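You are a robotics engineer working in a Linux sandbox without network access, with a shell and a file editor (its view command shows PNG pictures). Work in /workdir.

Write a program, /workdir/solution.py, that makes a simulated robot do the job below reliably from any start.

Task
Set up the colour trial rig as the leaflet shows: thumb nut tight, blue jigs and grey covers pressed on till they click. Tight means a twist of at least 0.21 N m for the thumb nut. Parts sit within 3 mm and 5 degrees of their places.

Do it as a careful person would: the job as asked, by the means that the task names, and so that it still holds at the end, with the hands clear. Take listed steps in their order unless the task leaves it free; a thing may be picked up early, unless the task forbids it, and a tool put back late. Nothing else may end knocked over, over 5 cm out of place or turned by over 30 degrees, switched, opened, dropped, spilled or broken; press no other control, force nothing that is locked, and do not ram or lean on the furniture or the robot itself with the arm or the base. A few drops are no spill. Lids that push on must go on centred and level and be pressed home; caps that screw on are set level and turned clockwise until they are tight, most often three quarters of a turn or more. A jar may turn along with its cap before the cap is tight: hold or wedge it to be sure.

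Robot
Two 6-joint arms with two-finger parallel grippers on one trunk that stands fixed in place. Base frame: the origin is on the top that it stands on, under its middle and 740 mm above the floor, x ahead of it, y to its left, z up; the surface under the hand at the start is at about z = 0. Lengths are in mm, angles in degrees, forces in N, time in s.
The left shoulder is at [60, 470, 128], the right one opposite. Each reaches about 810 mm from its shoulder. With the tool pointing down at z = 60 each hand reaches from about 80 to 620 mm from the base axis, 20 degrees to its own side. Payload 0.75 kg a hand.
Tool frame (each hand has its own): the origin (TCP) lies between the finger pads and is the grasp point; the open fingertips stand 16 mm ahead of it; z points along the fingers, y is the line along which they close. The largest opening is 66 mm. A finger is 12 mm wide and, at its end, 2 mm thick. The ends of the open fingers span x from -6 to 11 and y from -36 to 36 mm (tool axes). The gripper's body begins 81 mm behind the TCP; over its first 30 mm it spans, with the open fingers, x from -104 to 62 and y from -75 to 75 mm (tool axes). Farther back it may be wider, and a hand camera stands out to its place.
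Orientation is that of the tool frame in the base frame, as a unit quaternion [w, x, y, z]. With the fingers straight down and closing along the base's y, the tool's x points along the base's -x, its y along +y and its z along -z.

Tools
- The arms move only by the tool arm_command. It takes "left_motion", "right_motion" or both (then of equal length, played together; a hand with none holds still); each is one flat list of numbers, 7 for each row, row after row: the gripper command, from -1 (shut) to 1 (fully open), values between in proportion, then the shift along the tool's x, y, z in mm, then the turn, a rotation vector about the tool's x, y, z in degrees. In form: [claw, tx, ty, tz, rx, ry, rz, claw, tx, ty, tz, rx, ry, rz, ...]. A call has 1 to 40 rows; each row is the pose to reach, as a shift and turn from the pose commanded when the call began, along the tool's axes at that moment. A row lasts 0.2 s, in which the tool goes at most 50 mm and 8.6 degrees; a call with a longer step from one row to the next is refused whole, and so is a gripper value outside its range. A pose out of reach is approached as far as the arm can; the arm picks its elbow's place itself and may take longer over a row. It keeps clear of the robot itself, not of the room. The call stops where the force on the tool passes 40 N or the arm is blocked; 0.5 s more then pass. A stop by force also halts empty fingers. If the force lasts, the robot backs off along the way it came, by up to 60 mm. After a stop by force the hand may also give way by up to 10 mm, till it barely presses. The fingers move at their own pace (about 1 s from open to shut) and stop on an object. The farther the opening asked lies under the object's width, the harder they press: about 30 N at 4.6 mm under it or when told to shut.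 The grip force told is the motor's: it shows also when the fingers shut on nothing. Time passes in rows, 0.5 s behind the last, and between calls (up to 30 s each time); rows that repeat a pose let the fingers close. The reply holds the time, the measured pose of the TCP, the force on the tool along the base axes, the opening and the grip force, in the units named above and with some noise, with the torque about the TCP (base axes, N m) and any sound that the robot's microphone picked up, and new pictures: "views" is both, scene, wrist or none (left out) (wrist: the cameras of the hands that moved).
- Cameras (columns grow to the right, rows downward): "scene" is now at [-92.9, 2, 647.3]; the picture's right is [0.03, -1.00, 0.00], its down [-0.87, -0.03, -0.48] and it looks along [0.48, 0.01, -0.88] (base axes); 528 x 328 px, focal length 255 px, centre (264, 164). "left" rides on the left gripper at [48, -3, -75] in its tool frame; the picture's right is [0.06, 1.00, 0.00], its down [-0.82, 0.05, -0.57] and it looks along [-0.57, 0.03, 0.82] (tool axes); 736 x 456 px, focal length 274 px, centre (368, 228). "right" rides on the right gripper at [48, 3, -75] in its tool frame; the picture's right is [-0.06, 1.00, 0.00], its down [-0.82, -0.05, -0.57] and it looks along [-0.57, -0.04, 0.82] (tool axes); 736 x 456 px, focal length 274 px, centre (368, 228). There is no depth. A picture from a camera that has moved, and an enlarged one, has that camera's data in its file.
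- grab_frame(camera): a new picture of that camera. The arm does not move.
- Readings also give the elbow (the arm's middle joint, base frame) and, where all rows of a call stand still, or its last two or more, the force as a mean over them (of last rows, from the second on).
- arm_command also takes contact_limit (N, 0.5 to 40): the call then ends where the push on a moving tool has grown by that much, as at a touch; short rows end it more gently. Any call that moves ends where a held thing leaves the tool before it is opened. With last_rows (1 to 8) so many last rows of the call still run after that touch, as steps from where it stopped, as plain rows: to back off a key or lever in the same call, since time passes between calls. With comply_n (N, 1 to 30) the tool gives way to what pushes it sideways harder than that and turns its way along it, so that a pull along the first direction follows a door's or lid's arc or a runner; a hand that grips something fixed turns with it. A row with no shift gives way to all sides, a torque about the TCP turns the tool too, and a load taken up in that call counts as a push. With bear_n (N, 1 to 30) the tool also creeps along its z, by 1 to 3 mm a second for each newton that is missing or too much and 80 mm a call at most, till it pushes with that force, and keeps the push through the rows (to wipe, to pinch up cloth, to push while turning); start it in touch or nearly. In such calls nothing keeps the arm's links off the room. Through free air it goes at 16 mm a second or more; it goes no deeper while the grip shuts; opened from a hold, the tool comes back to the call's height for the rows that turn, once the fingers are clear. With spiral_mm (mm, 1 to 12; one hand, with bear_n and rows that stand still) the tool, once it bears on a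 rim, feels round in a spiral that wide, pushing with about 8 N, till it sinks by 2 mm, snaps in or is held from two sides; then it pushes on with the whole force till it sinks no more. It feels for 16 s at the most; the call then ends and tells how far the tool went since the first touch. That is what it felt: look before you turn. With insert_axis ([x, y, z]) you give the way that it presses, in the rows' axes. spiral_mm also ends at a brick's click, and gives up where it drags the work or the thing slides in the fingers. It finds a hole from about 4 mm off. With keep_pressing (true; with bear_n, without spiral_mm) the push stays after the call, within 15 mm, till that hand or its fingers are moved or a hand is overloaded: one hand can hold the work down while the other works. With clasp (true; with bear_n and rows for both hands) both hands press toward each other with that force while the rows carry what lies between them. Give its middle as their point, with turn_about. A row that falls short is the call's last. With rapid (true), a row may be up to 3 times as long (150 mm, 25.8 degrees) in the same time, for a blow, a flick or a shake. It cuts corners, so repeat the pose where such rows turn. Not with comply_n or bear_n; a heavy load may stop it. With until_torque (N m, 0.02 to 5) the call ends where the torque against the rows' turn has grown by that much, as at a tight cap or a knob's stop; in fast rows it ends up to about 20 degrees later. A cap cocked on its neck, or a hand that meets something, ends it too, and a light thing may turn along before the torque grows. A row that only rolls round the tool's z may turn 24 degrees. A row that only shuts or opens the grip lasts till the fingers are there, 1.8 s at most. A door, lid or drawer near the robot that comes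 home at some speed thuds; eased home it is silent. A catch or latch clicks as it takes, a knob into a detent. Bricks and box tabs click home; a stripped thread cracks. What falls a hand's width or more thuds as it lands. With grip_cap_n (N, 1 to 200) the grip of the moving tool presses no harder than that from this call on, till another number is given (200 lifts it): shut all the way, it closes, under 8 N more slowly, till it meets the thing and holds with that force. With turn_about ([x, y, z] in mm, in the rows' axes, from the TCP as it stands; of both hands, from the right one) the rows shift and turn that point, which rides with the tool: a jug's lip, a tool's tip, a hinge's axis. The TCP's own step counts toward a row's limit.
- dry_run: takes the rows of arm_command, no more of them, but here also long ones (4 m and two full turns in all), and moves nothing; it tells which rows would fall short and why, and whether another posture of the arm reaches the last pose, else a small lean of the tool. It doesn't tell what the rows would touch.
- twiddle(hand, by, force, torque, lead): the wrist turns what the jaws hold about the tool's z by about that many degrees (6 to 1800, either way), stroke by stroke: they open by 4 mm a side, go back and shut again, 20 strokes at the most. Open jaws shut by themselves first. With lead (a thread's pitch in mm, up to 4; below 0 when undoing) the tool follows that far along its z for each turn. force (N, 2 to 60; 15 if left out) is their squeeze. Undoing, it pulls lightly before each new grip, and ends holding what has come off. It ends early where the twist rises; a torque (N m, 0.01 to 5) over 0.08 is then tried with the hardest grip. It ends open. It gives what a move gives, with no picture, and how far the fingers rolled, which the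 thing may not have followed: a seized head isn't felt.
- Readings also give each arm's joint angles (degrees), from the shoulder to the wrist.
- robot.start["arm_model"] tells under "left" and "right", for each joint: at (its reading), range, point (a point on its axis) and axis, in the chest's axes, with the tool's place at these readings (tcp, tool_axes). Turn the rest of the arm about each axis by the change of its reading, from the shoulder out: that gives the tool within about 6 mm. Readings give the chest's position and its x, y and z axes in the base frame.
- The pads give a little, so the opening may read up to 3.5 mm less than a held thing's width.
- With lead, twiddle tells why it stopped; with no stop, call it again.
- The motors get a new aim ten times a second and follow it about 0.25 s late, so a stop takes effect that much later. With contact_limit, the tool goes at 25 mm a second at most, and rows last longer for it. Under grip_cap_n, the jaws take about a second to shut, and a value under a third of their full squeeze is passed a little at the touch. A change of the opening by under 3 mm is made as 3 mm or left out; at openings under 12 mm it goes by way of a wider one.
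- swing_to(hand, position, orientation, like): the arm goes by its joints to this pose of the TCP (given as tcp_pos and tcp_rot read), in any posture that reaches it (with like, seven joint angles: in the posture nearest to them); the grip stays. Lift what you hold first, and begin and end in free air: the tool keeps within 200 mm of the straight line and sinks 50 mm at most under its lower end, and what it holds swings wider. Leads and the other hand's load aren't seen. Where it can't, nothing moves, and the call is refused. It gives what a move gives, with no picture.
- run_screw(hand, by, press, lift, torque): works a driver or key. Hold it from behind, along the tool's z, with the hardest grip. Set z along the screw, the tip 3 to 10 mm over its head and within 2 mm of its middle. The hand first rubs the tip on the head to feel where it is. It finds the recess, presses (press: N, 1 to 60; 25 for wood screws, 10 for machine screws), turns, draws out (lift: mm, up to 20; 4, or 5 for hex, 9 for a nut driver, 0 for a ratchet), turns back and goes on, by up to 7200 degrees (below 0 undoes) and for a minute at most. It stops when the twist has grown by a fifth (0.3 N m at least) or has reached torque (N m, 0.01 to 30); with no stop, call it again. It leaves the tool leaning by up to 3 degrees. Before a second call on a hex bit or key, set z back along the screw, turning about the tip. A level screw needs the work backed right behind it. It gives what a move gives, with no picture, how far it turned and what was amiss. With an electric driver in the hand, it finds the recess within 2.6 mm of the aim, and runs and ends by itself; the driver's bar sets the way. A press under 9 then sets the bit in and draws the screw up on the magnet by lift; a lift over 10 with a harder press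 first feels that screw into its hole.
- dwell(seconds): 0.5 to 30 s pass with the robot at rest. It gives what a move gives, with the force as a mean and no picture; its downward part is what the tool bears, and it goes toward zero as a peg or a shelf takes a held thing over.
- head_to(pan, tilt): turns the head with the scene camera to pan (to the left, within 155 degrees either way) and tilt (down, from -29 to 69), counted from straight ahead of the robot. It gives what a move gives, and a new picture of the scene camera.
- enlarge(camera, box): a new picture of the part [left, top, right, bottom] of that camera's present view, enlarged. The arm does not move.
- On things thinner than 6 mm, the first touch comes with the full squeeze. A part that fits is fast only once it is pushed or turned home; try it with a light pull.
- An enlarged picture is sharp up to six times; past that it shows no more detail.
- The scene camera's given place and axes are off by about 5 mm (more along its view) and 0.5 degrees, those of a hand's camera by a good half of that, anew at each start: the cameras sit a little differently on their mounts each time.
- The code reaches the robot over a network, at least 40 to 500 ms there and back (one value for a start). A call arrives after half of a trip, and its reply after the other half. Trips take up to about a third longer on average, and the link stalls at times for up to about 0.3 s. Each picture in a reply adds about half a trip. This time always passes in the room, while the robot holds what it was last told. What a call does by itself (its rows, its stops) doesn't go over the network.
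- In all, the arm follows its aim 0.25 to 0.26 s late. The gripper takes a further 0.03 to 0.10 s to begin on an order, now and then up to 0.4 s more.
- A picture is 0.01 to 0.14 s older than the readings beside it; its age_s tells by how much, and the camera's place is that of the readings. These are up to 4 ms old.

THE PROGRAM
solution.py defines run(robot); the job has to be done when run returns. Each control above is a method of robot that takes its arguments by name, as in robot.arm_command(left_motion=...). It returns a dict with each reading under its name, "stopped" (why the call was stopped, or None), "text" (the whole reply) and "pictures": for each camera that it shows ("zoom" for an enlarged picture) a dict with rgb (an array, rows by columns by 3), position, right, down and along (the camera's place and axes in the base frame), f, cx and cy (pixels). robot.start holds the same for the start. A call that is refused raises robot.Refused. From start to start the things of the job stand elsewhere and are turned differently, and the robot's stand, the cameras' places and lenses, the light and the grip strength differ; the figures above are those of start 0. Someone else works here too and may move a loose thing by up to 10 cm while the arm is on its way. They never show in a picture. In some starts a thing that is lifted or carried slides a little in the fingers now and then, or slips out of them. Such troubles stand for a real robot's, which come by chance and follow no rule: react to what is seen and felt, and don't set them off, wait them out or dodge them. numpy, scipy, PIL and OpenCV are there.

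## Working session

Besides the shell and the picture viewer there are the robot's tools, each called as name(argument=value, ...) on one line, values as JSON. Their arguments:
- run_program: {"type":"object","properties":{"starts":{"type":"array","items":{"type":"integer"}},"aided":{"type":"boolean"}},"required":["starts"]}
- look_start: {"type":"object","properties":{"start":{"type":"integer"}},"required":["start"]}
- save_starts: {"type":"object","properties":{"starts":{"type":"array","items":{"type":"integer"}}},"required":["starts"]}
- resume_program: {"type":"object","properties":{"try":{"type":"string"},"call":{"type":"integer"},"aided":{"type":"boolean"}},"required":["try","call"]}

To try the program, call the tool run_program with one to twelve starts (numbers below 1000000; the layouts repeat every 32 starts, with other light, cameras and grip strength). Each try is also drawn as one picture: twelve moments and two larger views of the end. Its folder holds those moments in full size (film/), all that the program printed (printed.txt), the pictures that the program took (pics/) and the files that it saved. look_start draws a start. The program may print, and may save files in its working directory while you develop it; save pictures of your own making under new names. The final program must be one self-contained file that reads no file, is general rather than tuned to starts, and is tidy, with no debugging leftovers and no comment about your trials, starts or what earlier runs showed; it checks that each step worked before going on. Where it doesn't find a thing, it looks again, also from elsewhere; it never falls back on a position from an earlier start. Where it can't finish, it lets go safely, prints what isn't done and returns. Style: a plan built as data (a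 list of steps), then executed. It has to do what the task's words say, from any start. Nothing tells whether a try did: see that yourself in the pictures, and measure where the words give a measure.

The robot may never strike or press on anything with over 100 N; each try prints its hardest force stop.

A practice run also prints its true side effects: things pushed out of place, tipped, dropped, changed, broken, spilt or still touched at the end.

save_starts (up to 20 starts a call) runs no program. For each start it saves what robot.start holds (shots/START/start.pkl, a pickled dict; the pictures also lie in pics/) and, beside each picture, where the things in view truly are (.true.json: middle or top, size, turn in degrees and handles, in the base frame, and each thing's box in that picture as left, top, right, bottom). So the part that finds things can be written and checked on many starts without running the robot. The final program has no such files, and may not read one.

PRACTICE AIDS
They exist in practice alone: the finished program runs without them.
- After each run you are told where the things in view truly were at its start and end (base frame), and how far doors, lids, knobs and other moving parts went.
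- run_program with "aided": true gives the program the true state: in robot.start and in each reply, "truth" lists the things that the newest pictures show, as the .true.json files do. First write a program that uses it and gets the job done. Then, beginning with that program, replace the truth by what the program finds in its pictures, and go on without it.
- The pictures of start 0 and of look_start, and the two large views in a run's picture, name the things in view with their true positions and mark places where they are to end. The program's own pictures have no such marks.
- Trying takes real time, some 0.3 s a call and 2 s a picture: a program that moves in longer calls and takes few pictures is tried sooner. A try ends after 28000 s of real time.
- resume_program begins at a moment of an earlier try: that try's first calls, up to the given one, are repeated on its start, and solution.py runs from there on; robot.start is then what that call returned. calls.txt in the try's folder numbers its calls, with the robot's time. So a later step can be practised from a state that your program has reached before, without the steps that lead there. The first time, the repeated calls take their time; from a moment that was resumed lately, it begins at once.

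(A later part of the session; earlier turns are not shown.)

```bash
cd /workdir && cat src/c_parts.py src/d_vision.py
```

```text
# --------------------------------------------------------------------------
# The hand and the things of the job
# --------------------------------------------------------------------------

FINGERTIP, PAD_MIDDLE = 16.3, 2.2
PINS = [(a * 42.43, b * 42.43) for a in (1, -1) for b in (1, -1)]
BOTH = (1, -1)


def finger_points(opening):
    sections = [((-2.3, 7.6), (0, 1.8), FINGERTIP), ((-11, 12.6), (0, 12.4), -8),
                ((-21, 19), (4, 26), -35), ((-27, 26), (8, 32), -75)]
    points = np.vstack([corners(x, y, [z]) for x, y, z in sections]) + (0, opening / 2, 0)
    return points, points * (1, -1, 1)


FINGER = Solid(finger_points(0)[0], "hand")
PALM = Shape([box((-28, 28), (-75, 75), (-100, -75), "hand"), box((20, 62), (-22, 22), (-105, -66), "hand"),
              box((-104, -20), (-23, 23), (-128, -83), "hand"), box((-42, 42), (-42, 42), (-235, -100), "hand")])


LIMB = Shape([box((-45, 45), (-45, 45), (0, 330), "hand")])


def trunk_shape():
    """The head's pole and the stands of the arms."""
    solids = [turned([(52, 0), (52, 20), (44, 60)], "hand"),
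              Solid(np.vstack([ring(24, 60), ring(24, 520, (-110, 0))]), "hand")]
    for y in (470, -470):
        solids += [turned([(r, 0), (r, top)], "hand", (60, y)) for r, top in ((112, 12), (77, 80), (52, 170))]
        solids.append(box((-130, 0), (y - 50, y + 50), (0, 80), "hand"))
    return Shape(solids, spacing=9)


TRUNK = trunk_shape()


def base_shape():
    posts = [(72, 0), (-72, 0), (0, 72), (0, -72)]
    solids = [bevelled(84.8, 84.8, 30, 2.6, "base"), turned([(5, 30), (5, 55)], "steel", n=16),
              turned([(4, 55), (4, 91), (3, 92)], "steel", n=16)]
    solids += [box((-11.8, 11.8), (side * 84.8, side * 107), (0, 3.7), "base") for side in BOTH]
    solids += [turned([(3.7, 30), (3.7, 51), (2.7, 52)], "steel", at, 16) for at in PINS]
    solids += [turned([(5, 30), (5, 55)], "steel", at, 16) for at in posts]
    return Shape(solids, [circle(5, 55, at, 16) for at in posts], 5)


def rack_shape():
    pins = [turned([(3.3, 10), (3.3, 34), (2.3, 35)], "steel", (0, 52 * k), 12) for k in (-1.5, -0.5, 0.5, 1.5)]
    return Shape([bevelled(30, 99.5, 10, 2, "black")] + pins, spacing=4)


def tyre(radius):
    return turned([(radius - 1.4, 0), (radius, 1.4), (radius, 10.5), (radius - 1.4, 11.9)], "black")


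def spindle_shape():
    return Shape([tyre(24), turned([(19.9, 11.9), (19.9, 12)], "steel"),
                  turned([(9, 12), (9, 48), (6.3, 50.7)], "steel", n=24),
                  turned([(3.4, 50.7), (3.4, 80), (2.4, 81)], "steel", n=16)])


def jig_shape():
    """The stem runs along z and the head along x; the head's long wall is on the +y side."""
    neck = [corners((-4.8, 4.8), (-3, 3), [40.6]), corners((-6, 6), (5.9, 8.9), [63.2]),
            corners((-7.7, 7.7), (6, 10), [67.3])]
    wall = [corners((-26.6, 26.6), (8, 10), [67.3]), corners((-32.8, 32.8), (8, 9.2), (69.8, 81)),
            corners((-28.6, 28.6), (8, 10), (69.8, 90.2))]
    solids = [turned([(6.15, 0), (6.15, 40.6)], "stem", n=16), Solid(np.vstack(neck[:2]), "jig"),
              Solid(np.vstack(neck[1:]), "jig"), Solid(np.vstack(wall), "jig")]
    for side in BOTH:
        barrel = [arch(8, 10, 90), arch(28.6, 10, 90), arch(32.9, 7.9, 90),
                  corners((8, 28.6), (-10, 10), [81]), corners([32.8], (-9, 9), [81])]
        solids.append(Solid(np.vstack(barrel) * (side, 1, 1), "jig"))
    return Shape(solids)


def cover_shape():
    """Standing on its four feet, with its length along x."""
    crown = [arch(side * x, radius, 18.7) for side in BOTH for x, radius in ((31, 12.6), (34, 11.8), (35.7, 10.5))]
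    wall = np.vstack([corners((-31, 31), (10.8, 12.6), (2.9, 18.7)), corners((-35.7, 35.7), (9.6, 11.4), (2.9, 18.7))])
    foot = np.vstack([corners((20.5, 31), (10.8, 12.6), (2.9, 5)), corners((26, 32.4), (10.8, 12.6), [0]),
                      corners([35.7], (9.6, 11.4), (3, 5))])
    return Shape([Solid(np.vstack(crown), "cover")] + [Solid(wall * (1, side, 1), "cover") for side in BOTH]
                 + [Solid(foot * (end, side, 1), "cover") for end in BOTH for side in BOTH])


class Grasp:
    """A tool pose in a thing's frame: a point of the thing lies between the pads, depth behind their tips.
    A rough grasp is only for moving the thing about on the table."""

    def __init__(self, point, turn, depth, width, cost=0.0, rough=False):
        self.T = shift(*point) @ turn @ DOWN @ shift(-PAD_MIDDLE, 0, depth - FINGERTIP)
        self.width, self.cost, self.rough = width, cost, rough


def from_above(height, depth, width, yaws=(0,), leans=(0, 10, -10, 20, -20, 30, -30, -40), along=0.0, rough=False):
    return [Grasp((along, 0, height), rz(yaw) @ ry(lean), depth - abs(lean) / 20, width, abs(lean) / 12, rough)
            for yaw in yaws for lean in leans]


def across_channel(edge, centre, radius, slant, depth, places, leans):
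    """Grasps of a channel on its side, between the upper wall's edge (y, z) and the round back (z, radius).
    The tool slants toward the back."""
    side, a = np.sign(edge[0]), np.radians(slant)
    width = radius + abs(edge[0]) * np.sin(a) + (centre - edge[1]) * np.cos(a)
    y, z = (0, centre) + (radius - width / 2) * np.array([-side * np.sin(a), np.cos(a)])
    return [Grasp((along, y, z), rx(side * (slant - 90)) @ rz(yaw) @ ry(lean), depth - abs(lean) / 10, width,
                  2 - slant / 15 + abs(lean) / 10 + abs(along) / 10, True)
            for along in places for yaw in (0, 180) for lean in leans]


def toppled(tilt, shape):
    """The shape lying on the table, tipped about its x."""
    T = rx(tilt) @ shift(*-shape.centre)
    return shift(z=-apply(T, shape.points)[:, 2].min()) @ T


class Kind:
    """tilts are the ways it can lie on a table, the handiest first; turns are the yaws that leave it the same."""

    def __init__(self, name, shape, colour, count=1, grasps=(), tilts=(0,), turns=range(0, 360, 15), usual=(0,)):
        self.name, self.shape, self.colour, self.count = name, shape, colour, count
        self.grasps, self.tilts, self.turns, self.usual = grasps, tilts, turns, usual

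    def lie(self, T):
        """The tilt that a thing at pose T is nearest to."""
        return min(self.tilts, key=lambda tilt: min(angle_between((T @ rz(yaw))[2, :3], rx(tilt)[2, :3])
                                                    for yaw in self.turns))


STEEP = (40, 48, -48, 56, -56, 64, -64)
BASE = Kind("base", base_shape(), "base", turns=(0, 180))
RACK = Kind("rack", rack_shape(), "black", turns=(0, 180))
LEAFLET = Kind("leaflet", Shape([Solid(np.vstack([corners((0, 190), (-210, 210), [0]),
                                                  corners([150], (-210, 210), [260])]), "paper")], spacing=10),
               "paper", turns=(0,))
WHEEL = Kind("drive wheel", Shape([tyre(35.6), turned([(30.9, 11.9), (30.9, 12)], "red"),
                                   turned([(12, 12), (12, 24.1)], "red")], [circle(5.4, 24.1)]),
             "red", 1, from_above(19.5, 5, 24))
SPINDLE = Kind("wheel spindle", spindle_shape(), "steel", 4,
               from_above(35, 10, 18) + from_above(35, 8, 18, leans=STEEP, rough=True), (0, 106.6))
SHIELD = Kind("spray shield", Shape([box((-80, 80), (-80, 80), (0, 2.3), "white"),
                                     turned([(13.9, 2.3), (13.9, 18.6)], "white")],
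                                    [circle(4.6, 18.6)] + [circle(10.5, 2.3, at) for at in PINS], 4),
              "white", 1, from_above(11.5, 6.5, 27.8, range(0, 90, 15)), turns=(0, 90, 180, 270))
NUT = Kind("thumb nut", Shape([turned([(14.8, 0), (14.8, 15.2)], "brass")], [circle(4.4, 15.2), circle(14.7, 15.2)]),
           "brass", 1, from_above(8.5, 5.5, 29.6) + from_above(7.6, 6, 29.6, leans=STEEP, rough=True), (0, 90))
CONE = Kind("drip cone", Shape([turned([(18.9, 0), (18.9, 2), (13, 9)], "yellow"),
                                turned([(13, 9), (13, 20)], "yellow")], [circle(9.5, 20), circle(9.5, 0)]),
            "yellow", 4, from_above(15.5, 5, 26) + from_above(15.5, 6, 26, leans=STEEP, rough=True)
            + [Grasp((0, 0, 1), rx(180) @ ry(lean), 3.5, 37.8, 4, True) for lean in (30, -30, 42, -42)], (0, 108, 180))
JIG = Kind("trial jig", jig_shape(), "jig", 4,
           [Grasp((0, 0, at), rz(yaw) @ ry(-lean), 3.5, 12.3, abs(lean - 50) / 10 + abs(at - 29) / 6)
            for at in (29, 34, 22) for lean in (50, 56, 63, 70) for yaw in (90, -90)]
           + [Grasp((0, 0, at), rz(yaw) @ ry(way * lean), 3.5, 12.3, 1 + abs(lean - 90) / 12 + abs(at - 34) / 6, True)
              for at in (34, 22, 10) for lean in (90, 72, 108, 125) for yaw in (90, -90) for way in BOTH]
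           + [g for edge in ((10, 67.3), (-10, 81)) for slant, depth in ((0, 5), (20, 3))
              for g in across_channel(edge, 90, 10, slant, depth, (19, -19), (0, 25, -25))],
           (87.4, -86.8), (0,), (87.4, -86.8))
COVER = Kind("primed cover", cover_shape(), "cover", 4, from_above(19, 6, 25.2)
             + across_channel((12.6, 2.9), 18.7, 12.6, 30, 2, [0], [0])
             + [g for slant, depth in ((15, 5.5), (0, 10.4))
                for g in across_channel((12.6, 2.9), 18.7, 12.6, slant, depth, (0, 13, -13), (0, 20, -20, 35, -35))],
             (0, 90), (0, 180), (90,))
FIXTURES = (BASE, LEAFLET, RACK)
PARTS = (WHEEL, SPINDLE, SHIELD, NUT, CONE, JIG, COVER)
# --------------------------------------------------------------------------
# Pictures, and fitting shapes to their edges
# --------------------------------------------------------------------------


def camera_pose(picture):
    axes = np.c_[picture["right"], picture["down"], picture["along"]]
    return pose(Rotation.from_matrix(axes).as_matrix(), picture["position"])


class View:
    """A picture with the pose T of its camera; screens are (shape, pose) pairs that hide things."""

    def __init__(self, picture, T):
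        self.rgb = np.ascontiguousarray(picture["rgb"][..., :3])
        self.f, self.c = float(picture["f"]), np.array([picture["cx"], picture["cy"]], float)
        self.size = np.array(self.rgb.shape[1::-1])
        self.T = T
        self.blocked = np.zeros(self.rgb.shape[:2], bool)
        self.screens = []
        self.smooth = cv2.GaussianBlur(self.rgb.astype(np.float32), (0, 0), 0.8)
        self.level = cv2.GaussianBlur(self.smooth.mean(2), (0, 0), 6) + 20

    @property
    def eye(self):
        return self.T[:3, 3]

    def project(self, points):
        q = (np.asarray(points, float) - self.eye) @ self.T[:3, :3]
        return self.c + self.f * q[..., :2] / np.maximum(q[..., 2:], 1.0)

    def depth(self, points):
        return (np.asarray(points, float) - self.eye) @ self.T[:3, 2]

    def rays(self, pixels):
        d = (np.asarray(pixels, float) - self.c) / self.f
        return unit(np.concatenate([d, np.ones_like(d[..., :1])], -1) @ self.T[:3, :3].T)

    def on_level(self, pixels, z):
        d = self.rays(pixels)
        return self.eye + d * ((z - self.eye[2]) / np.minimum(d[..., 2:], -1e-3))

    def shows(self, pixels, border=2):
        ok = np.all((pixels > border) & (pixels < self.size - border), -1)
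        i = np.clip(pixels, 0, self.size - 1).astype(int)
        return ok & ~self.blocked[i[..., 1], i[..., 0]]

    def sample(self, image, pixels):
        p = np.asarray(pixels, np.float32) - 0.5
        grid = p.reshape(-1, p.shape[-2], 2) if p.ndim > 2 else p[None]
        out = cv2.remap(image, grid, None, cv2.INTER_LINEAR, borderMode=cv2.BORDER_REPLICATE)
        return out.reshape(p.shape[:-1] + image.shape[2:])


def colour_of(rgb):
    """Logarithmic brightness, red over green and blue over green."""
    r, g, b = cv2.split(np.log(cv2.GaussianBlur(rgb.astype(np.float32), (0, 0), 0.8) + 14))
    return cv2.merge([(r + g + b) / 3, r - g, b - g])


def outline(shape, T, view, spacing, others=()):
    """Points of the shape's visible edges (its own frame), their normals in the picture,
    and the materials on their inner and outer sides."""
    eye = apply(inv(T), view.eye)
    loops = []
    for solid in shape.solids:
        world = apply(T, solid.points)
        if view.depth(world).min() > 8:
            order = cv2.convexHull(view.project(world).astype(np.float32), returnPoints=False)[:, 0]
            loops.append((solid.points[np.r_[order, order[0]]], solid))
    loops += [(curve, None) for curve in shape.curves if view.depth(apply(T, curve)).min() > 8]
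    points, normals, owners = [], [], []
    for line, solid in loops:
        uv = view.project(apply(T, line))
        run = np.r_[0, np.cumsum(np.linalg.norm(np.diff(uv, axis=0), axis=1))]
        at = np.arange(spacing / 2, min(run[-1], 4000), spacing)
        k = np.clip(np.searchsorted(run, at) - 1, 0, len(line) - 2)
        part = ((at - run[k]) / np.maximum(run[k + 1] - run[k], 1e-9))[:, None]
        along = unit(uv[k + 1] - uv[k])
        points.append(line[k] * (1 - part) + line[k + 1] * part)
        normals.append(np.c_[along[:, 1], -along[:, 0]])
        owners += [solid.tag if solid else "curve"] * len(at)
    if not owners:
        return np.zeros((0, 3)), np.zeros((0, 2)), np.zeros(0, str), np.zeros(0, str)
    points, normals, owners = np.vstack(points), np.vstack(normals), np.array(owners)
    uv = view.project(apply(T, points))
    keep = view.shows(uv)
    points, normals, owners, uv = points[keep], normals[keep], owners[keep], uv[keep]
    distance = np.linalg.norm(points - eye, axis=1)
    beside = view.rays(uv + normals * (0.25 * view.f / distance)[:, None])
    reach, met = shape.entry(T, view.eye, beside)
    behind = np.where(np.isfinite(reach), np.array([s.tag for s in shape.solids] + [""])[met], "")
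    seam = (reach < distance + 1.5) & (behind == owners)
    keep = (reach > distance - 1.5) & ~seam
    for other, place in list(others) + view.screens:
        keep &= other.entry(place, view.eye, beside)[0] > distance - 1.5
    return points[keep], normals[keep], owners[keep], behind[keep]


CONTRAST = np.array([[1 / 3, 2, 0], [1 / 3, -2, -2], [1 / 3, 0, 2]], np.float32)


def edge_profiles(view, uv, normals, reach):
    """The colour step at each pixel along the normals, from -reach to reach."""
    steps = np.arange(-reach - 1, reach + 2)
    pixels = uv[:, None] + steps[None, :, None] * normals[:, None]
    colours = view.sample(view.smooth, pixels) @ CONTRAST
    clear = view.shows(pixels, 1)
    gain = (clear[:, 2:] & clear[:, :-2]) / view.sample(view.level, pixels[:, 1:-1])
    return (colours[:, 2:] - colours[:, :-2]) * gain[..., None]


def nearest_edges(strength, spread):
    """For each profile the offset and strength of its likeliest edge."""
    reach = strength.shape[1] // 2
    offsets = np.arange(1 - reach, reach)
    left, mid, right = strength[:, :-2], strength[:, 1:-1], strength[:, 2:]
    merit = np.where((mid >= left) & (mid > right), mid / (mid + 0.25), 0) * np.exp(-0.5 * (offsets / spread) ** 2)
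    k = merit.argmax(1)
    rows = np.arange(len(k))
    a, b, c = left[rows, k], mid[rows, k], right[rows, k]
    fine = np.clip(0.5 * (a - c) / np.minimum(a - 2 * b + c, -1e-6), -0.5, 0.5)
    return offsets[k] + fine, np.where(merit[rows, k] > 0, b, 0)


def pixel_jacobian(view, world, normals, frame):
    """How far edge points move along their normals for a twist (mm, degrees) given in a frame."""
    q = (world - view.eye) @ view.T[:3, :3]
    g = np.c_[normals, -(normals * q[:, :2]).sum(1) / q[:, 2]] * (view.f / q[:, 2:])
    g = g @ view.T[:3, :3].T @ frame[:3, :3]
    return np.c_[g, np.radians(np.cross(apply(inv(frame), world), g))]


class Fit:
    """A pose found in pictures: support is the share of its outline that lies on edges."""

    def __init__(self, T, support, count, information):
        self.T, self.support, self.count, self.information = T, support, count, information


def fit(shape, start, views, sigma, reaches=(10, 6, 4, 3, 3), others=(), frame=None):
    """Refines a pose. sigma bounds the shift and turn away from the start, in a frame or else at the shape's middle."""
    frame = shift(*apply(start, shape.centre)) if frame is None else frame
    own = inv(frame) @ start
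    to_frame = np.kron(np.eye(2), own[:3, :3])
    to_frame[:3, 3:] = np.radians(np.cross(own[:3, 3], own[:3, :3].T)).T
    stiffness = to_frame.T @ np.diag(1 / np.square(sigma)) @ to_frame + np.diag([0] * 5 + [1e4 * shape.round])
    T, information, hits = start, np.zeros((6, 6)), np.zeros(0)
    for reach in reaches:
        rows, gaps, weights = [], [], []
        for view in views:
            points, normals, inner, outer = outline(shape, T, view, 4.0, others)
            if len(points) == 0:
                continue
            world = apply(T, points)
            steps = edge_profiles(view, view.project(world), normals, reach)
            gap, strength = nearest_edges(np.linalg.norm(steps, axis=2), 0.6 * reach)
            rows.append(pixel_jacobian(view, world, normals, T))
            gaps.append(gap)
            weights.append(np.clip((strength - 0.03) / 0.12, 0, 1))
        if not rows:
            return Fit(T, 0.0, 0, np.zeros((6, 6)))
        J, gap, weight = np.vstack(rows), np.concatenate(gaps), np.concatenate(weights)
        away, step = to_twist(inv(start) @ T), np.zeros(6)
        for scale in np.geomspace(0.6 * reach, max(0.15 * reach, 0.6), 6):
            w = weight / (1 + ((gap - J @ step) / scale) ** 2) ** 2
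            information = J.T @ (J * w[:, None]) / 2
            step = np.linalg.solve(information + stiffness, J.T @ (w * gap) / 2 - stiffness @ away)
        T = T @ from_twist(step)
        hits = weight * (np.abs(gap - J @ step) < 1.3)
    return Fit(T, float(hits.mean()), len(hits), information)


def best_offset(shape, T, view, reach, others=()):
    """The shift in pixels that lays the shape's outline best on the picture's edges."""
    points, normals, _, _ = outline(shape, T, view, 5.0, others)
    if len(points) < 10:
        return np.zeros(2)
    uv = view.project(apply(T, points))
    steps = np.clip(np.linalg.norm(edge_profiles(view, uv, normals, int(1.5 * reach) + 1), axis=2), 0, 0.25)
    steps = ndimage.gaussian_filter1d(steps, 1.5, axis=1)
    grid = np.mgrid[-reach:reach + 1, -reach:reach + 1].reshape(2, -1).T
    k = np.rint(grid @ normals.T).astype(int) + steps.shape[1] // 2
    return grid[steps[np.arange(len(uv)), k].sum(1).argmax()].astype(float)
```

```bash
cd /workdir && cat src/e_arm.py src/f_calibration.py
```

```text
# --------------------------------------------------------------------------
# The arms
# --------------------------------------------------------------------------

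JOINT_LOW = np.array([-175, -104, 2, -175, -105, -175.0])
JOINT_HIGH = np.array([175, 70, 178, 175, 126, 175.0])
JOINT_STIFFNESS = np.array([43, 265, 227, 10.4, 37, 10.4])  # N m per radian
JOINT_PLAY = np.array([0.12, 1.1, 0.39, 0.11, 0.15, 0.135])  # half the dead band of friction, degrees
UPPER_ARM, FOREARM, WRIST_TO_TCP = (59.55, 0, 300), 300, 199.7
FULL_OPENING = 66.0


class Trouble(Exception):
    """A step did not go as meant."""


class Stopped(Trouble):
    """The robot ended a move before its last row."""


class Arm:
    """One arm: its kinematics, its calibration and moves that allow for its friction."""

    def __init__(self, robot, name):
        self.robot, self.name = robot, name
        self.side = 1 if name == "right" else -1
        self.shoulder = np.array([60.0, -470.0 * self.side, 128.0])
        self.offsets, self.stand = np.zeros(6), np.zeros(3)
        self.read(robot.start)
        self.mount = inv(self.tool(self.joints)) @ camera_pose(robot.start["pictures"][name])
        self.given_mount = self.mount
        self.command = self.tool(self.joints)
        self.sag = np.zeros(6)
        self.doubt = np.diag(np.square(np.r_[3, 3, 3, 1, 1, 1, 0.05, 0.3, 0.3, 0.15, 0.15, 0.1]))
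        self.opening = FULL_OPENING
        self.calibrated = False
        self.load = None

    # Kinematics

    def frames(self, q):
        s = self.side
        waist = shift(*(self.shoulder + self.stand)) @ rz(s * q[0])
        shoulder = waist @ ry(q[1])
        elbow = shoulder @ shift(*UPPER_ARM) @ ry(q[2])
        forearm = elbow @ shift(z=FOREARM) @ rz(s * q[3])
        wrist = forearm @ ry(q[4])
        return waist, shoulder, elbow, forearm, wrist, wrist @ rz(s * q[5]) @ shift(z=WRIST_TO_TCP)

    def tool(self, q):
        return self.frames(q)[-1]

    def jacobian(self, q):
        """The TCP's shift (mm) and turn (degrees), in base axes, for a degree of each joint."""
        frames, s = self.frames(q), self.side
        axes = np.array([F[:3, k] * sign for F, k, sign in zip(frames, (2, 1, 1, 2, 1, 2), (s, 1, 1, s, 1, s))])
        levers = frames[-1][:3, 3] - np.array([F[:3, 3] for F in frames])
        return np.vstack([np.radians(np.cross(axes, levers)).T, axes.T])

    def solve(self, T, margin=4.0):
        """The joint angles for a tool pose, or None where it is out of comfortable reach."""
        w = T[:3, 3] - T[:3, 2] * WRIST_TO_TCP - self.shoulder - self.stand
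        upper, crank = np.linalg.norm(UPPER_ARM), np.arctan2(UPPER_ARM[0], UPPER_ARM[2])
        cosine = (w @ w - upper ** 2 - FOREARM ** 2) / (2 * upper * FOREARM)
        if abs(cosine) > np.cos(np.radians(3 * margin)) or np.hypot(w[0], w[1]) < 20 * margin:
            return None
        bend = np.arccos(cosine)
        lean = np.arctan2(np.hypot(w[0], w[1]), w[2]) - np.arctan2(FOREARM * np.sin(bend), upper + FOREARM * cosine)
        waist, lift, elbow = heading(w), np.degrees(lean - crank), np.degrees(bend + crank)
        M = (rz(waist) @ ry(lift + elbow))[:3, :3].T @ T[:3, :3]
        q = np.array([self.side * waist, lift, elbow, self.side * heading(M[:, 2]), angle_between(M[:, 2], UP),
                      self.side * heading((-M[2, 0], M[2, 1]))])
        inside = np.all((q > JOINT_LOW + margin) & (q < JOINT_HIGH - margin)) and q[4] > 4 * margin
        return q if inside else None

    # Readings

    def read(self, reply):
        name = self.name
        q = np.delete(reply[name + "_joint angles"], 2)
        w, x, y, z = reply[name + "_tcp_rot"]
        T, J = self.tool(q), self.jacobian(q) / np.array([0.12, 0.12, 0.12, 0.08, 0.08, 0.08])[:, None]
        turn = Rotation.from_quat([x, y, z, w]) * Rotation.from_matrix(T[:3, :3]).inv()
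        gap = np.r_[(reply[name + "_tcp_pos"] + self.stand - T[:3, 3]) / 0.12, turn.as_rotvec(degrees=True) / 0.08]
        self.joints = q + np.linalg.solve(J.T @ J + np.eye(6) / 0.04 ** 2, J.T @ gap)
        self.width = reply[name + "_gripper_width"]
        self.squeeze = reply[name + "_grasp_force"]
        self.force = np.array(reply.get(name + "_mean force", reply[name + "_wrist_force"]))
        self.moment = np.array(reply[name + "_moment"])
        self.reply = reply

    @property
    def q(self):
        return self.joints + self.offsets

    @property
    def pose(self):
        return self.tool(self.q)

    # Motion

    def send(self, aims, opening=None, **options):
        """Plays a list of poses as rows."""
        self.opening = self.opening if opening is None else float(np.clip(opening, 0, FULL_OPENING))
        poses = []
        for last, aim in zip([self.command] + aims, aims):
            step = to_twist(inv(last) @ aim)
            count = int(max(np.linalg.norm(step[:3]) / 46, np.linalg.norm(step[3:]) / 8.2)) + 1
            poses += [last @ from_twist(step * (k + 1) / count) for k in range(count)]
        for first in range(0, len(poses), 40):
            part, origin = poses[first:first + 40], inv(self.command)
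            rows = [[2 * self.opening / FULL_OPENING - 1, *to_twist(origin @ T)] for T in part]
            self.read(self.robot.arm_command(**{self.name + "_motion": np.ravel(rows).tolist()}, **options))
            if self.reply["stopped"] or "out of reach" in self.reply["text"]:
                self.lose_track(5)
                raise Stopped("the %s arm stopped: %s" % (self.name, self.reply["stopped"] or "out of reach"))
            self.command = part[-1]
            self.blur(0.37, 0.12)

    def lever(self):
        """How a twist about the shoulder shows at the commanded TCP."""
        A = np.eye(6)
        A[:3, 3:] = np.radians(np.cross(np.eye(3), self.command[:3, 3] - self.shoulder)).T
        return A

    def blur(self, mm, degrees):
        spread = np.linalg.inv(self.lever()) * np.repeat((mm, degrees), 3)
        self.doubt[:6, :6] += spread @ spread.T

    def lose_track(self, mm):
        """The robot has changed its command by itself, to about where the tool is."""
        self.command = self.tool(self.joints)
        self.doubt[:6, :], self.doubt[:, :6] = 0, 0
        self.blur(mm, mm / 6)

    def learn(self, goal, lead, travel):
        """A Kalman step: a miss is put down to the command having drifted, and to the joints' sag."""
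        self.doubt[6:, 6:] += np.diag(np.square(min(travel, 60) * np.array([0, 0.6, 0.6, 0.6, 0.6, 0.2]) / 1000))
        H = np.c_[np.linalg.solve(self.jacobian(self.joints), self.lever()), -np.eye(6)]
        noise = 0.04 + self.dead_band(goal) * np.where(np.abs(lead) == 1, 0.03, 0.8)
        gain = self.doubt @ H.T @ np.linalg.inv(H @ self.doubt @ H.T + np.diag(noise ** 2))
        change = gain @ (self.q - goal)
        self.doubt -= gain @ H @ self.doubt
        self.command = about(self.shoulder, from_twist(change[:6])) @ self.command
        self.sag += change[6:]

    def dead_band(self, q):
        """How far each joint's aim has to lead before it moves; the shoulder's grows with its load."""
        upper, fore = np.radians(q[1]), np.radians(q[1] + q[2])
        load = 0.66 * np.sin(upper) + 0.115 * np.cos(upper) + 0.355 * np.sin(fore)
        return JOINT_PLAY * [1, max(abs(load), 0.25), 1, 1, 1, 1]

    def droop(self, q):
        """How far the weight of the arm bends each joint away from its aim."""
        upper, fore, T = np.radians(q[1]), np.radians(q[1] + q[2]), self.tool(q)
        by_hand, by_camera = np.cross(T[:3, [2, 0]].T, -UP) @ self.jacobian(q)[3:]
        by_arm = (0, 0.97 * np.sin(upper) + 0.12 * np.cos(upper) + 0.47 * np.sin(fore), 0.35 * np.sin(fore), 0, 0, 0)
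        return by_arm + by_hand * (0, 0.1, 0.07, 0.41, -0.3, 0) - by_camera * (0, 0, 0, 0.1, 0, 0.2)

    def follow(self, path, opening=None, free=True, push=(0, 0, 0), rest=1, **options):
        """Goes through true joint angles, aiming past each by the friction and by a wanted push."""
        trail, aims = [self.q] * 3 + list(path), []
        for q, earlier in zip(path, trail):
            lead = np.clip((q - earlier) / 0.04, -1, 1)
            load = np.degrees(np.degrees(self.jacobian(q)[:3].T) @ push / 1000 / JOINT_STIFFNESS)
            aims.append(self.tool(q - self.offsets - self.droop(q) + self.sag + self.dead_band(q) * lead + load))
        self.send(aims + aims[-1:] * rest, opening, **options)
        if free:
            self.learn(path[-1], lead, np.abs(path[-1] - trail[0])[1:5].max())

    def line(self, T, step=25.0):
        """Joint angles along the straight way to T, slowing down at the end."""
        start = self.pose
        twist = to_twist(inv(start) @ T)
        rows = max(np.linalg.norm(twist[:3]) / step, np.linalg.norm(twist[3:]) / 7)
        path = [self.solve(start @ from_twist(twist * share), 0.5) for share in eased(rows)]
        if any(q is None for q in path) or np.abs(np.diff([self.q] + path, axis=0)).max() > 40:
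            raise Trouble("the %s arm cannot reach" % self.name)
        return path

    def glide(self, T, step=25.0, **options):
        self.follow(self.line(T, step), **options)

    def sweep(self, stops, **options):
        """Goes by the joints through a list of postures."""
        path, last = [], self.q
        for q in stops:
            along = [self.tool(p) for p in np.linspace(last, q, 9)]
            steps = np.array([to_twist(inv(a) @ b) for a, b in zip(along, along[1:])])
            rows = 8 * max(np.linalg.norm(steps[:, :3], axis=1).max() / 40, np.linalg.norm(steps[:, 3:], axis=1).max() / 7.5)
            path += [last + (q - last) * share for share in eased(rows)]
            last = q
        self.follow(path, **options)

    def settle(self, T, across, along, tries=4):
        """Corrects the tool's place by the readings, till it is within so many mm across and along the vertical."""
        for _ in range(tries):
            error = self.pose[:3, 3] - T[:3, 3]
            if np.hypot(*error[:2]) < across and abs(error[2]) < along:
                return
            self.glide(T)

    def set_opening(self, opening, **options):
        self.send([self.command] * 3, opening, **options)

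    def limbs(self):
        """The arm's bulk, as (shape, pose) pairs."""
        frames = self.frames(self.q)
        return [(LIMB, frames[1]), (LIMB, frames[2]), (PALM, frames[-1])]

    def picture(self):
        reply = self.robot.grab_frame(camera=self.name)
        return reply["pictures"][self.name]


def eased(rows):
    """Shares of a way of so many rows, with shorter steps at both ends."""
    if rows < 0.15:
        return np.ones(1)
    count = int(np.ceil(rows))
    steps = np.r_[[0.5] * (count > 1), np.ones(max(count - 1, 1)), 0.45, 0.12]
    return np.cumsum(steps) / steps.sum()


# --------------------------------------------------------------------------
# Hand cameras, and calibration of the arms by what they see
# --------------------------------------------------------------------------

GAZE = unit([-0.36, 0, 0.93])  # a line of sight in the tool's axes that the fingers leave free


def hand_view(arm, picture):
    """The picture of a hand camera, with the fingers masked."""
    view = View(picture, arm.pose @ arm.mount)
    mask = np.zeros(view.blocked.shape, np.uint8)
    for finger in finger_points(arm.width):
        edges = np.vstack([np.linspace(a, b, 8) for a in finger for b in finger])
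        world = apply(arm.pose, edges)
        pixels = view.project(world[view.depth(world) > 15]).astype(np.int32)
        cv2.fillConvexPoly(mask, cv2.convexHull(pixels), 1)
    grow = int((4 if arm.calibrated else 12) * view.f / 274) * 2 + 1
    view.blocked = cv2.dilate(mask, np.ones((grow, grow), np.uint8)) > 0
    return view


def gazing(arm, target, distance, azimuth, tilt, roll):
    """The tool pose that looks at a point from a side, with the camera rolled about its line of sight."""
    T = rz(azimuth) @ ry(tilt) @ rz(roll) @ DOWN @ swing(GAZE, UP)
    return shift(*(target - apply(T, arm.mount[:3, 3] + GAZE * distance))) @ T


def seek_landmark(shape, T, view, reach):
    """Finds a large shape although the camera may be turned by some degrees."""
    fits = []
    for roll in (0, -3.5, 3.5) if reach > 20 else (0,):
        guess = about(view.eye, from_twist(np.r_[0, 0, 0, view.T[:3, 2] * roll])) @ T
        middle = view.project(apply(guess, shape.centre))
        moved = middle + best_offset(shape, guess, view, reach)
        guess = about(view.eye, swing(view.rays(middle), view.rays(moved))) @ guess
        fits.append(fit(shape, guess, [view], [15, 15, 15, 5, 5, 5], (12, 10, 8, 6, 4, 3, 3)))
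    return max(fits, key=lambda found: found.support)


class Sighting:
    """A thing's pose as a hand camera saw it."""

    def __init__(self, arm, joints, thing, view, found):
        self.arm, self.joints, self.thing = arm, joints, thing
        self.seen = inv(view.T) @ found.T
        spread = np.linalg.inv(found.information + np.eye(6) * 1e-4) + np.diag([0.3] * 3 + [0.1] * 3) ** 2
        self.whiten = np.linalg.cholesky(np.linalg.inv(spread)).T

    def misfit(self, offsets, mount, stand, T):
        tool = shift(*(stand - self.arm.stand)) @ self.arm.tool(self.joints + offsets)
        return self.whiten @ to_twist(inv(tool @ mount @ self.seen) @ T)


def adjust(arms, sightings):
    """Finds the joint offsets, the cameras' mounts and the landmarks' poses that explain the sightings."""
    things = list(dict.fromkeys(s.thing for s in sightings))
    sigma = np.r_[np.tile([1.5, 1, 1, 3, 3, 3, 2.2, 2.2, 2.2, 0.2, 0.2, 0.2, 4, 4, 0.5], len(arms)),
                  np.tile([5, 5, 0.4, 0.08, 0.08, 1], len(things))]

    def unpack(x):
        per_arm, per_thing = x[:15 * len(arms)].reshape(-1, 15), x[15 * len(arms):].reshape(-1, 6)
        return ({arm: (v[:6], arm.given_mount @ from_twist(v[6:12]), v[12:]) for arm, v in zip(arms, per_arm)},
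                {thing: thing.surveyed @ from_twist(v) for thing, v in zip(things, per_thing)})

    def misfits(x):
        settings, poses = unpack(x)
        return np.array([s.misfit(*settings[s.arm], poses[s.thing]) for s in sightings])

    x, weights = np.zeros(len(sigma)), np.ones(len(sightings))
    for turn in range(7):
        now = misfits(x)
        if turn < 3:
            J = np.array([(misfits(x + step) - now).ravel() / 0.01 for step in np.eye(len(x)) * 0.01]).T
        if turn > 0:
            weights = 1 / (1 + np.square(now).sum(1) / 25)
        w = np.repeat(weights, 6)
        x -= np.linalg.solve(J.T @ (J * w[:, None]) + np.diag(sigma ** -2.0), J.T @ (w * now.ravel()) + x / sigma ** 2)
    settings, poses = unpack(x)
    result = np.linalg.norm(misfits(x), axis=1)
    for arm, setting in settings.items():
        arm.offsets, arm.mount, arm.stand = setting
    for thing, T in poses.items():
        thing.T = T
    return result
```

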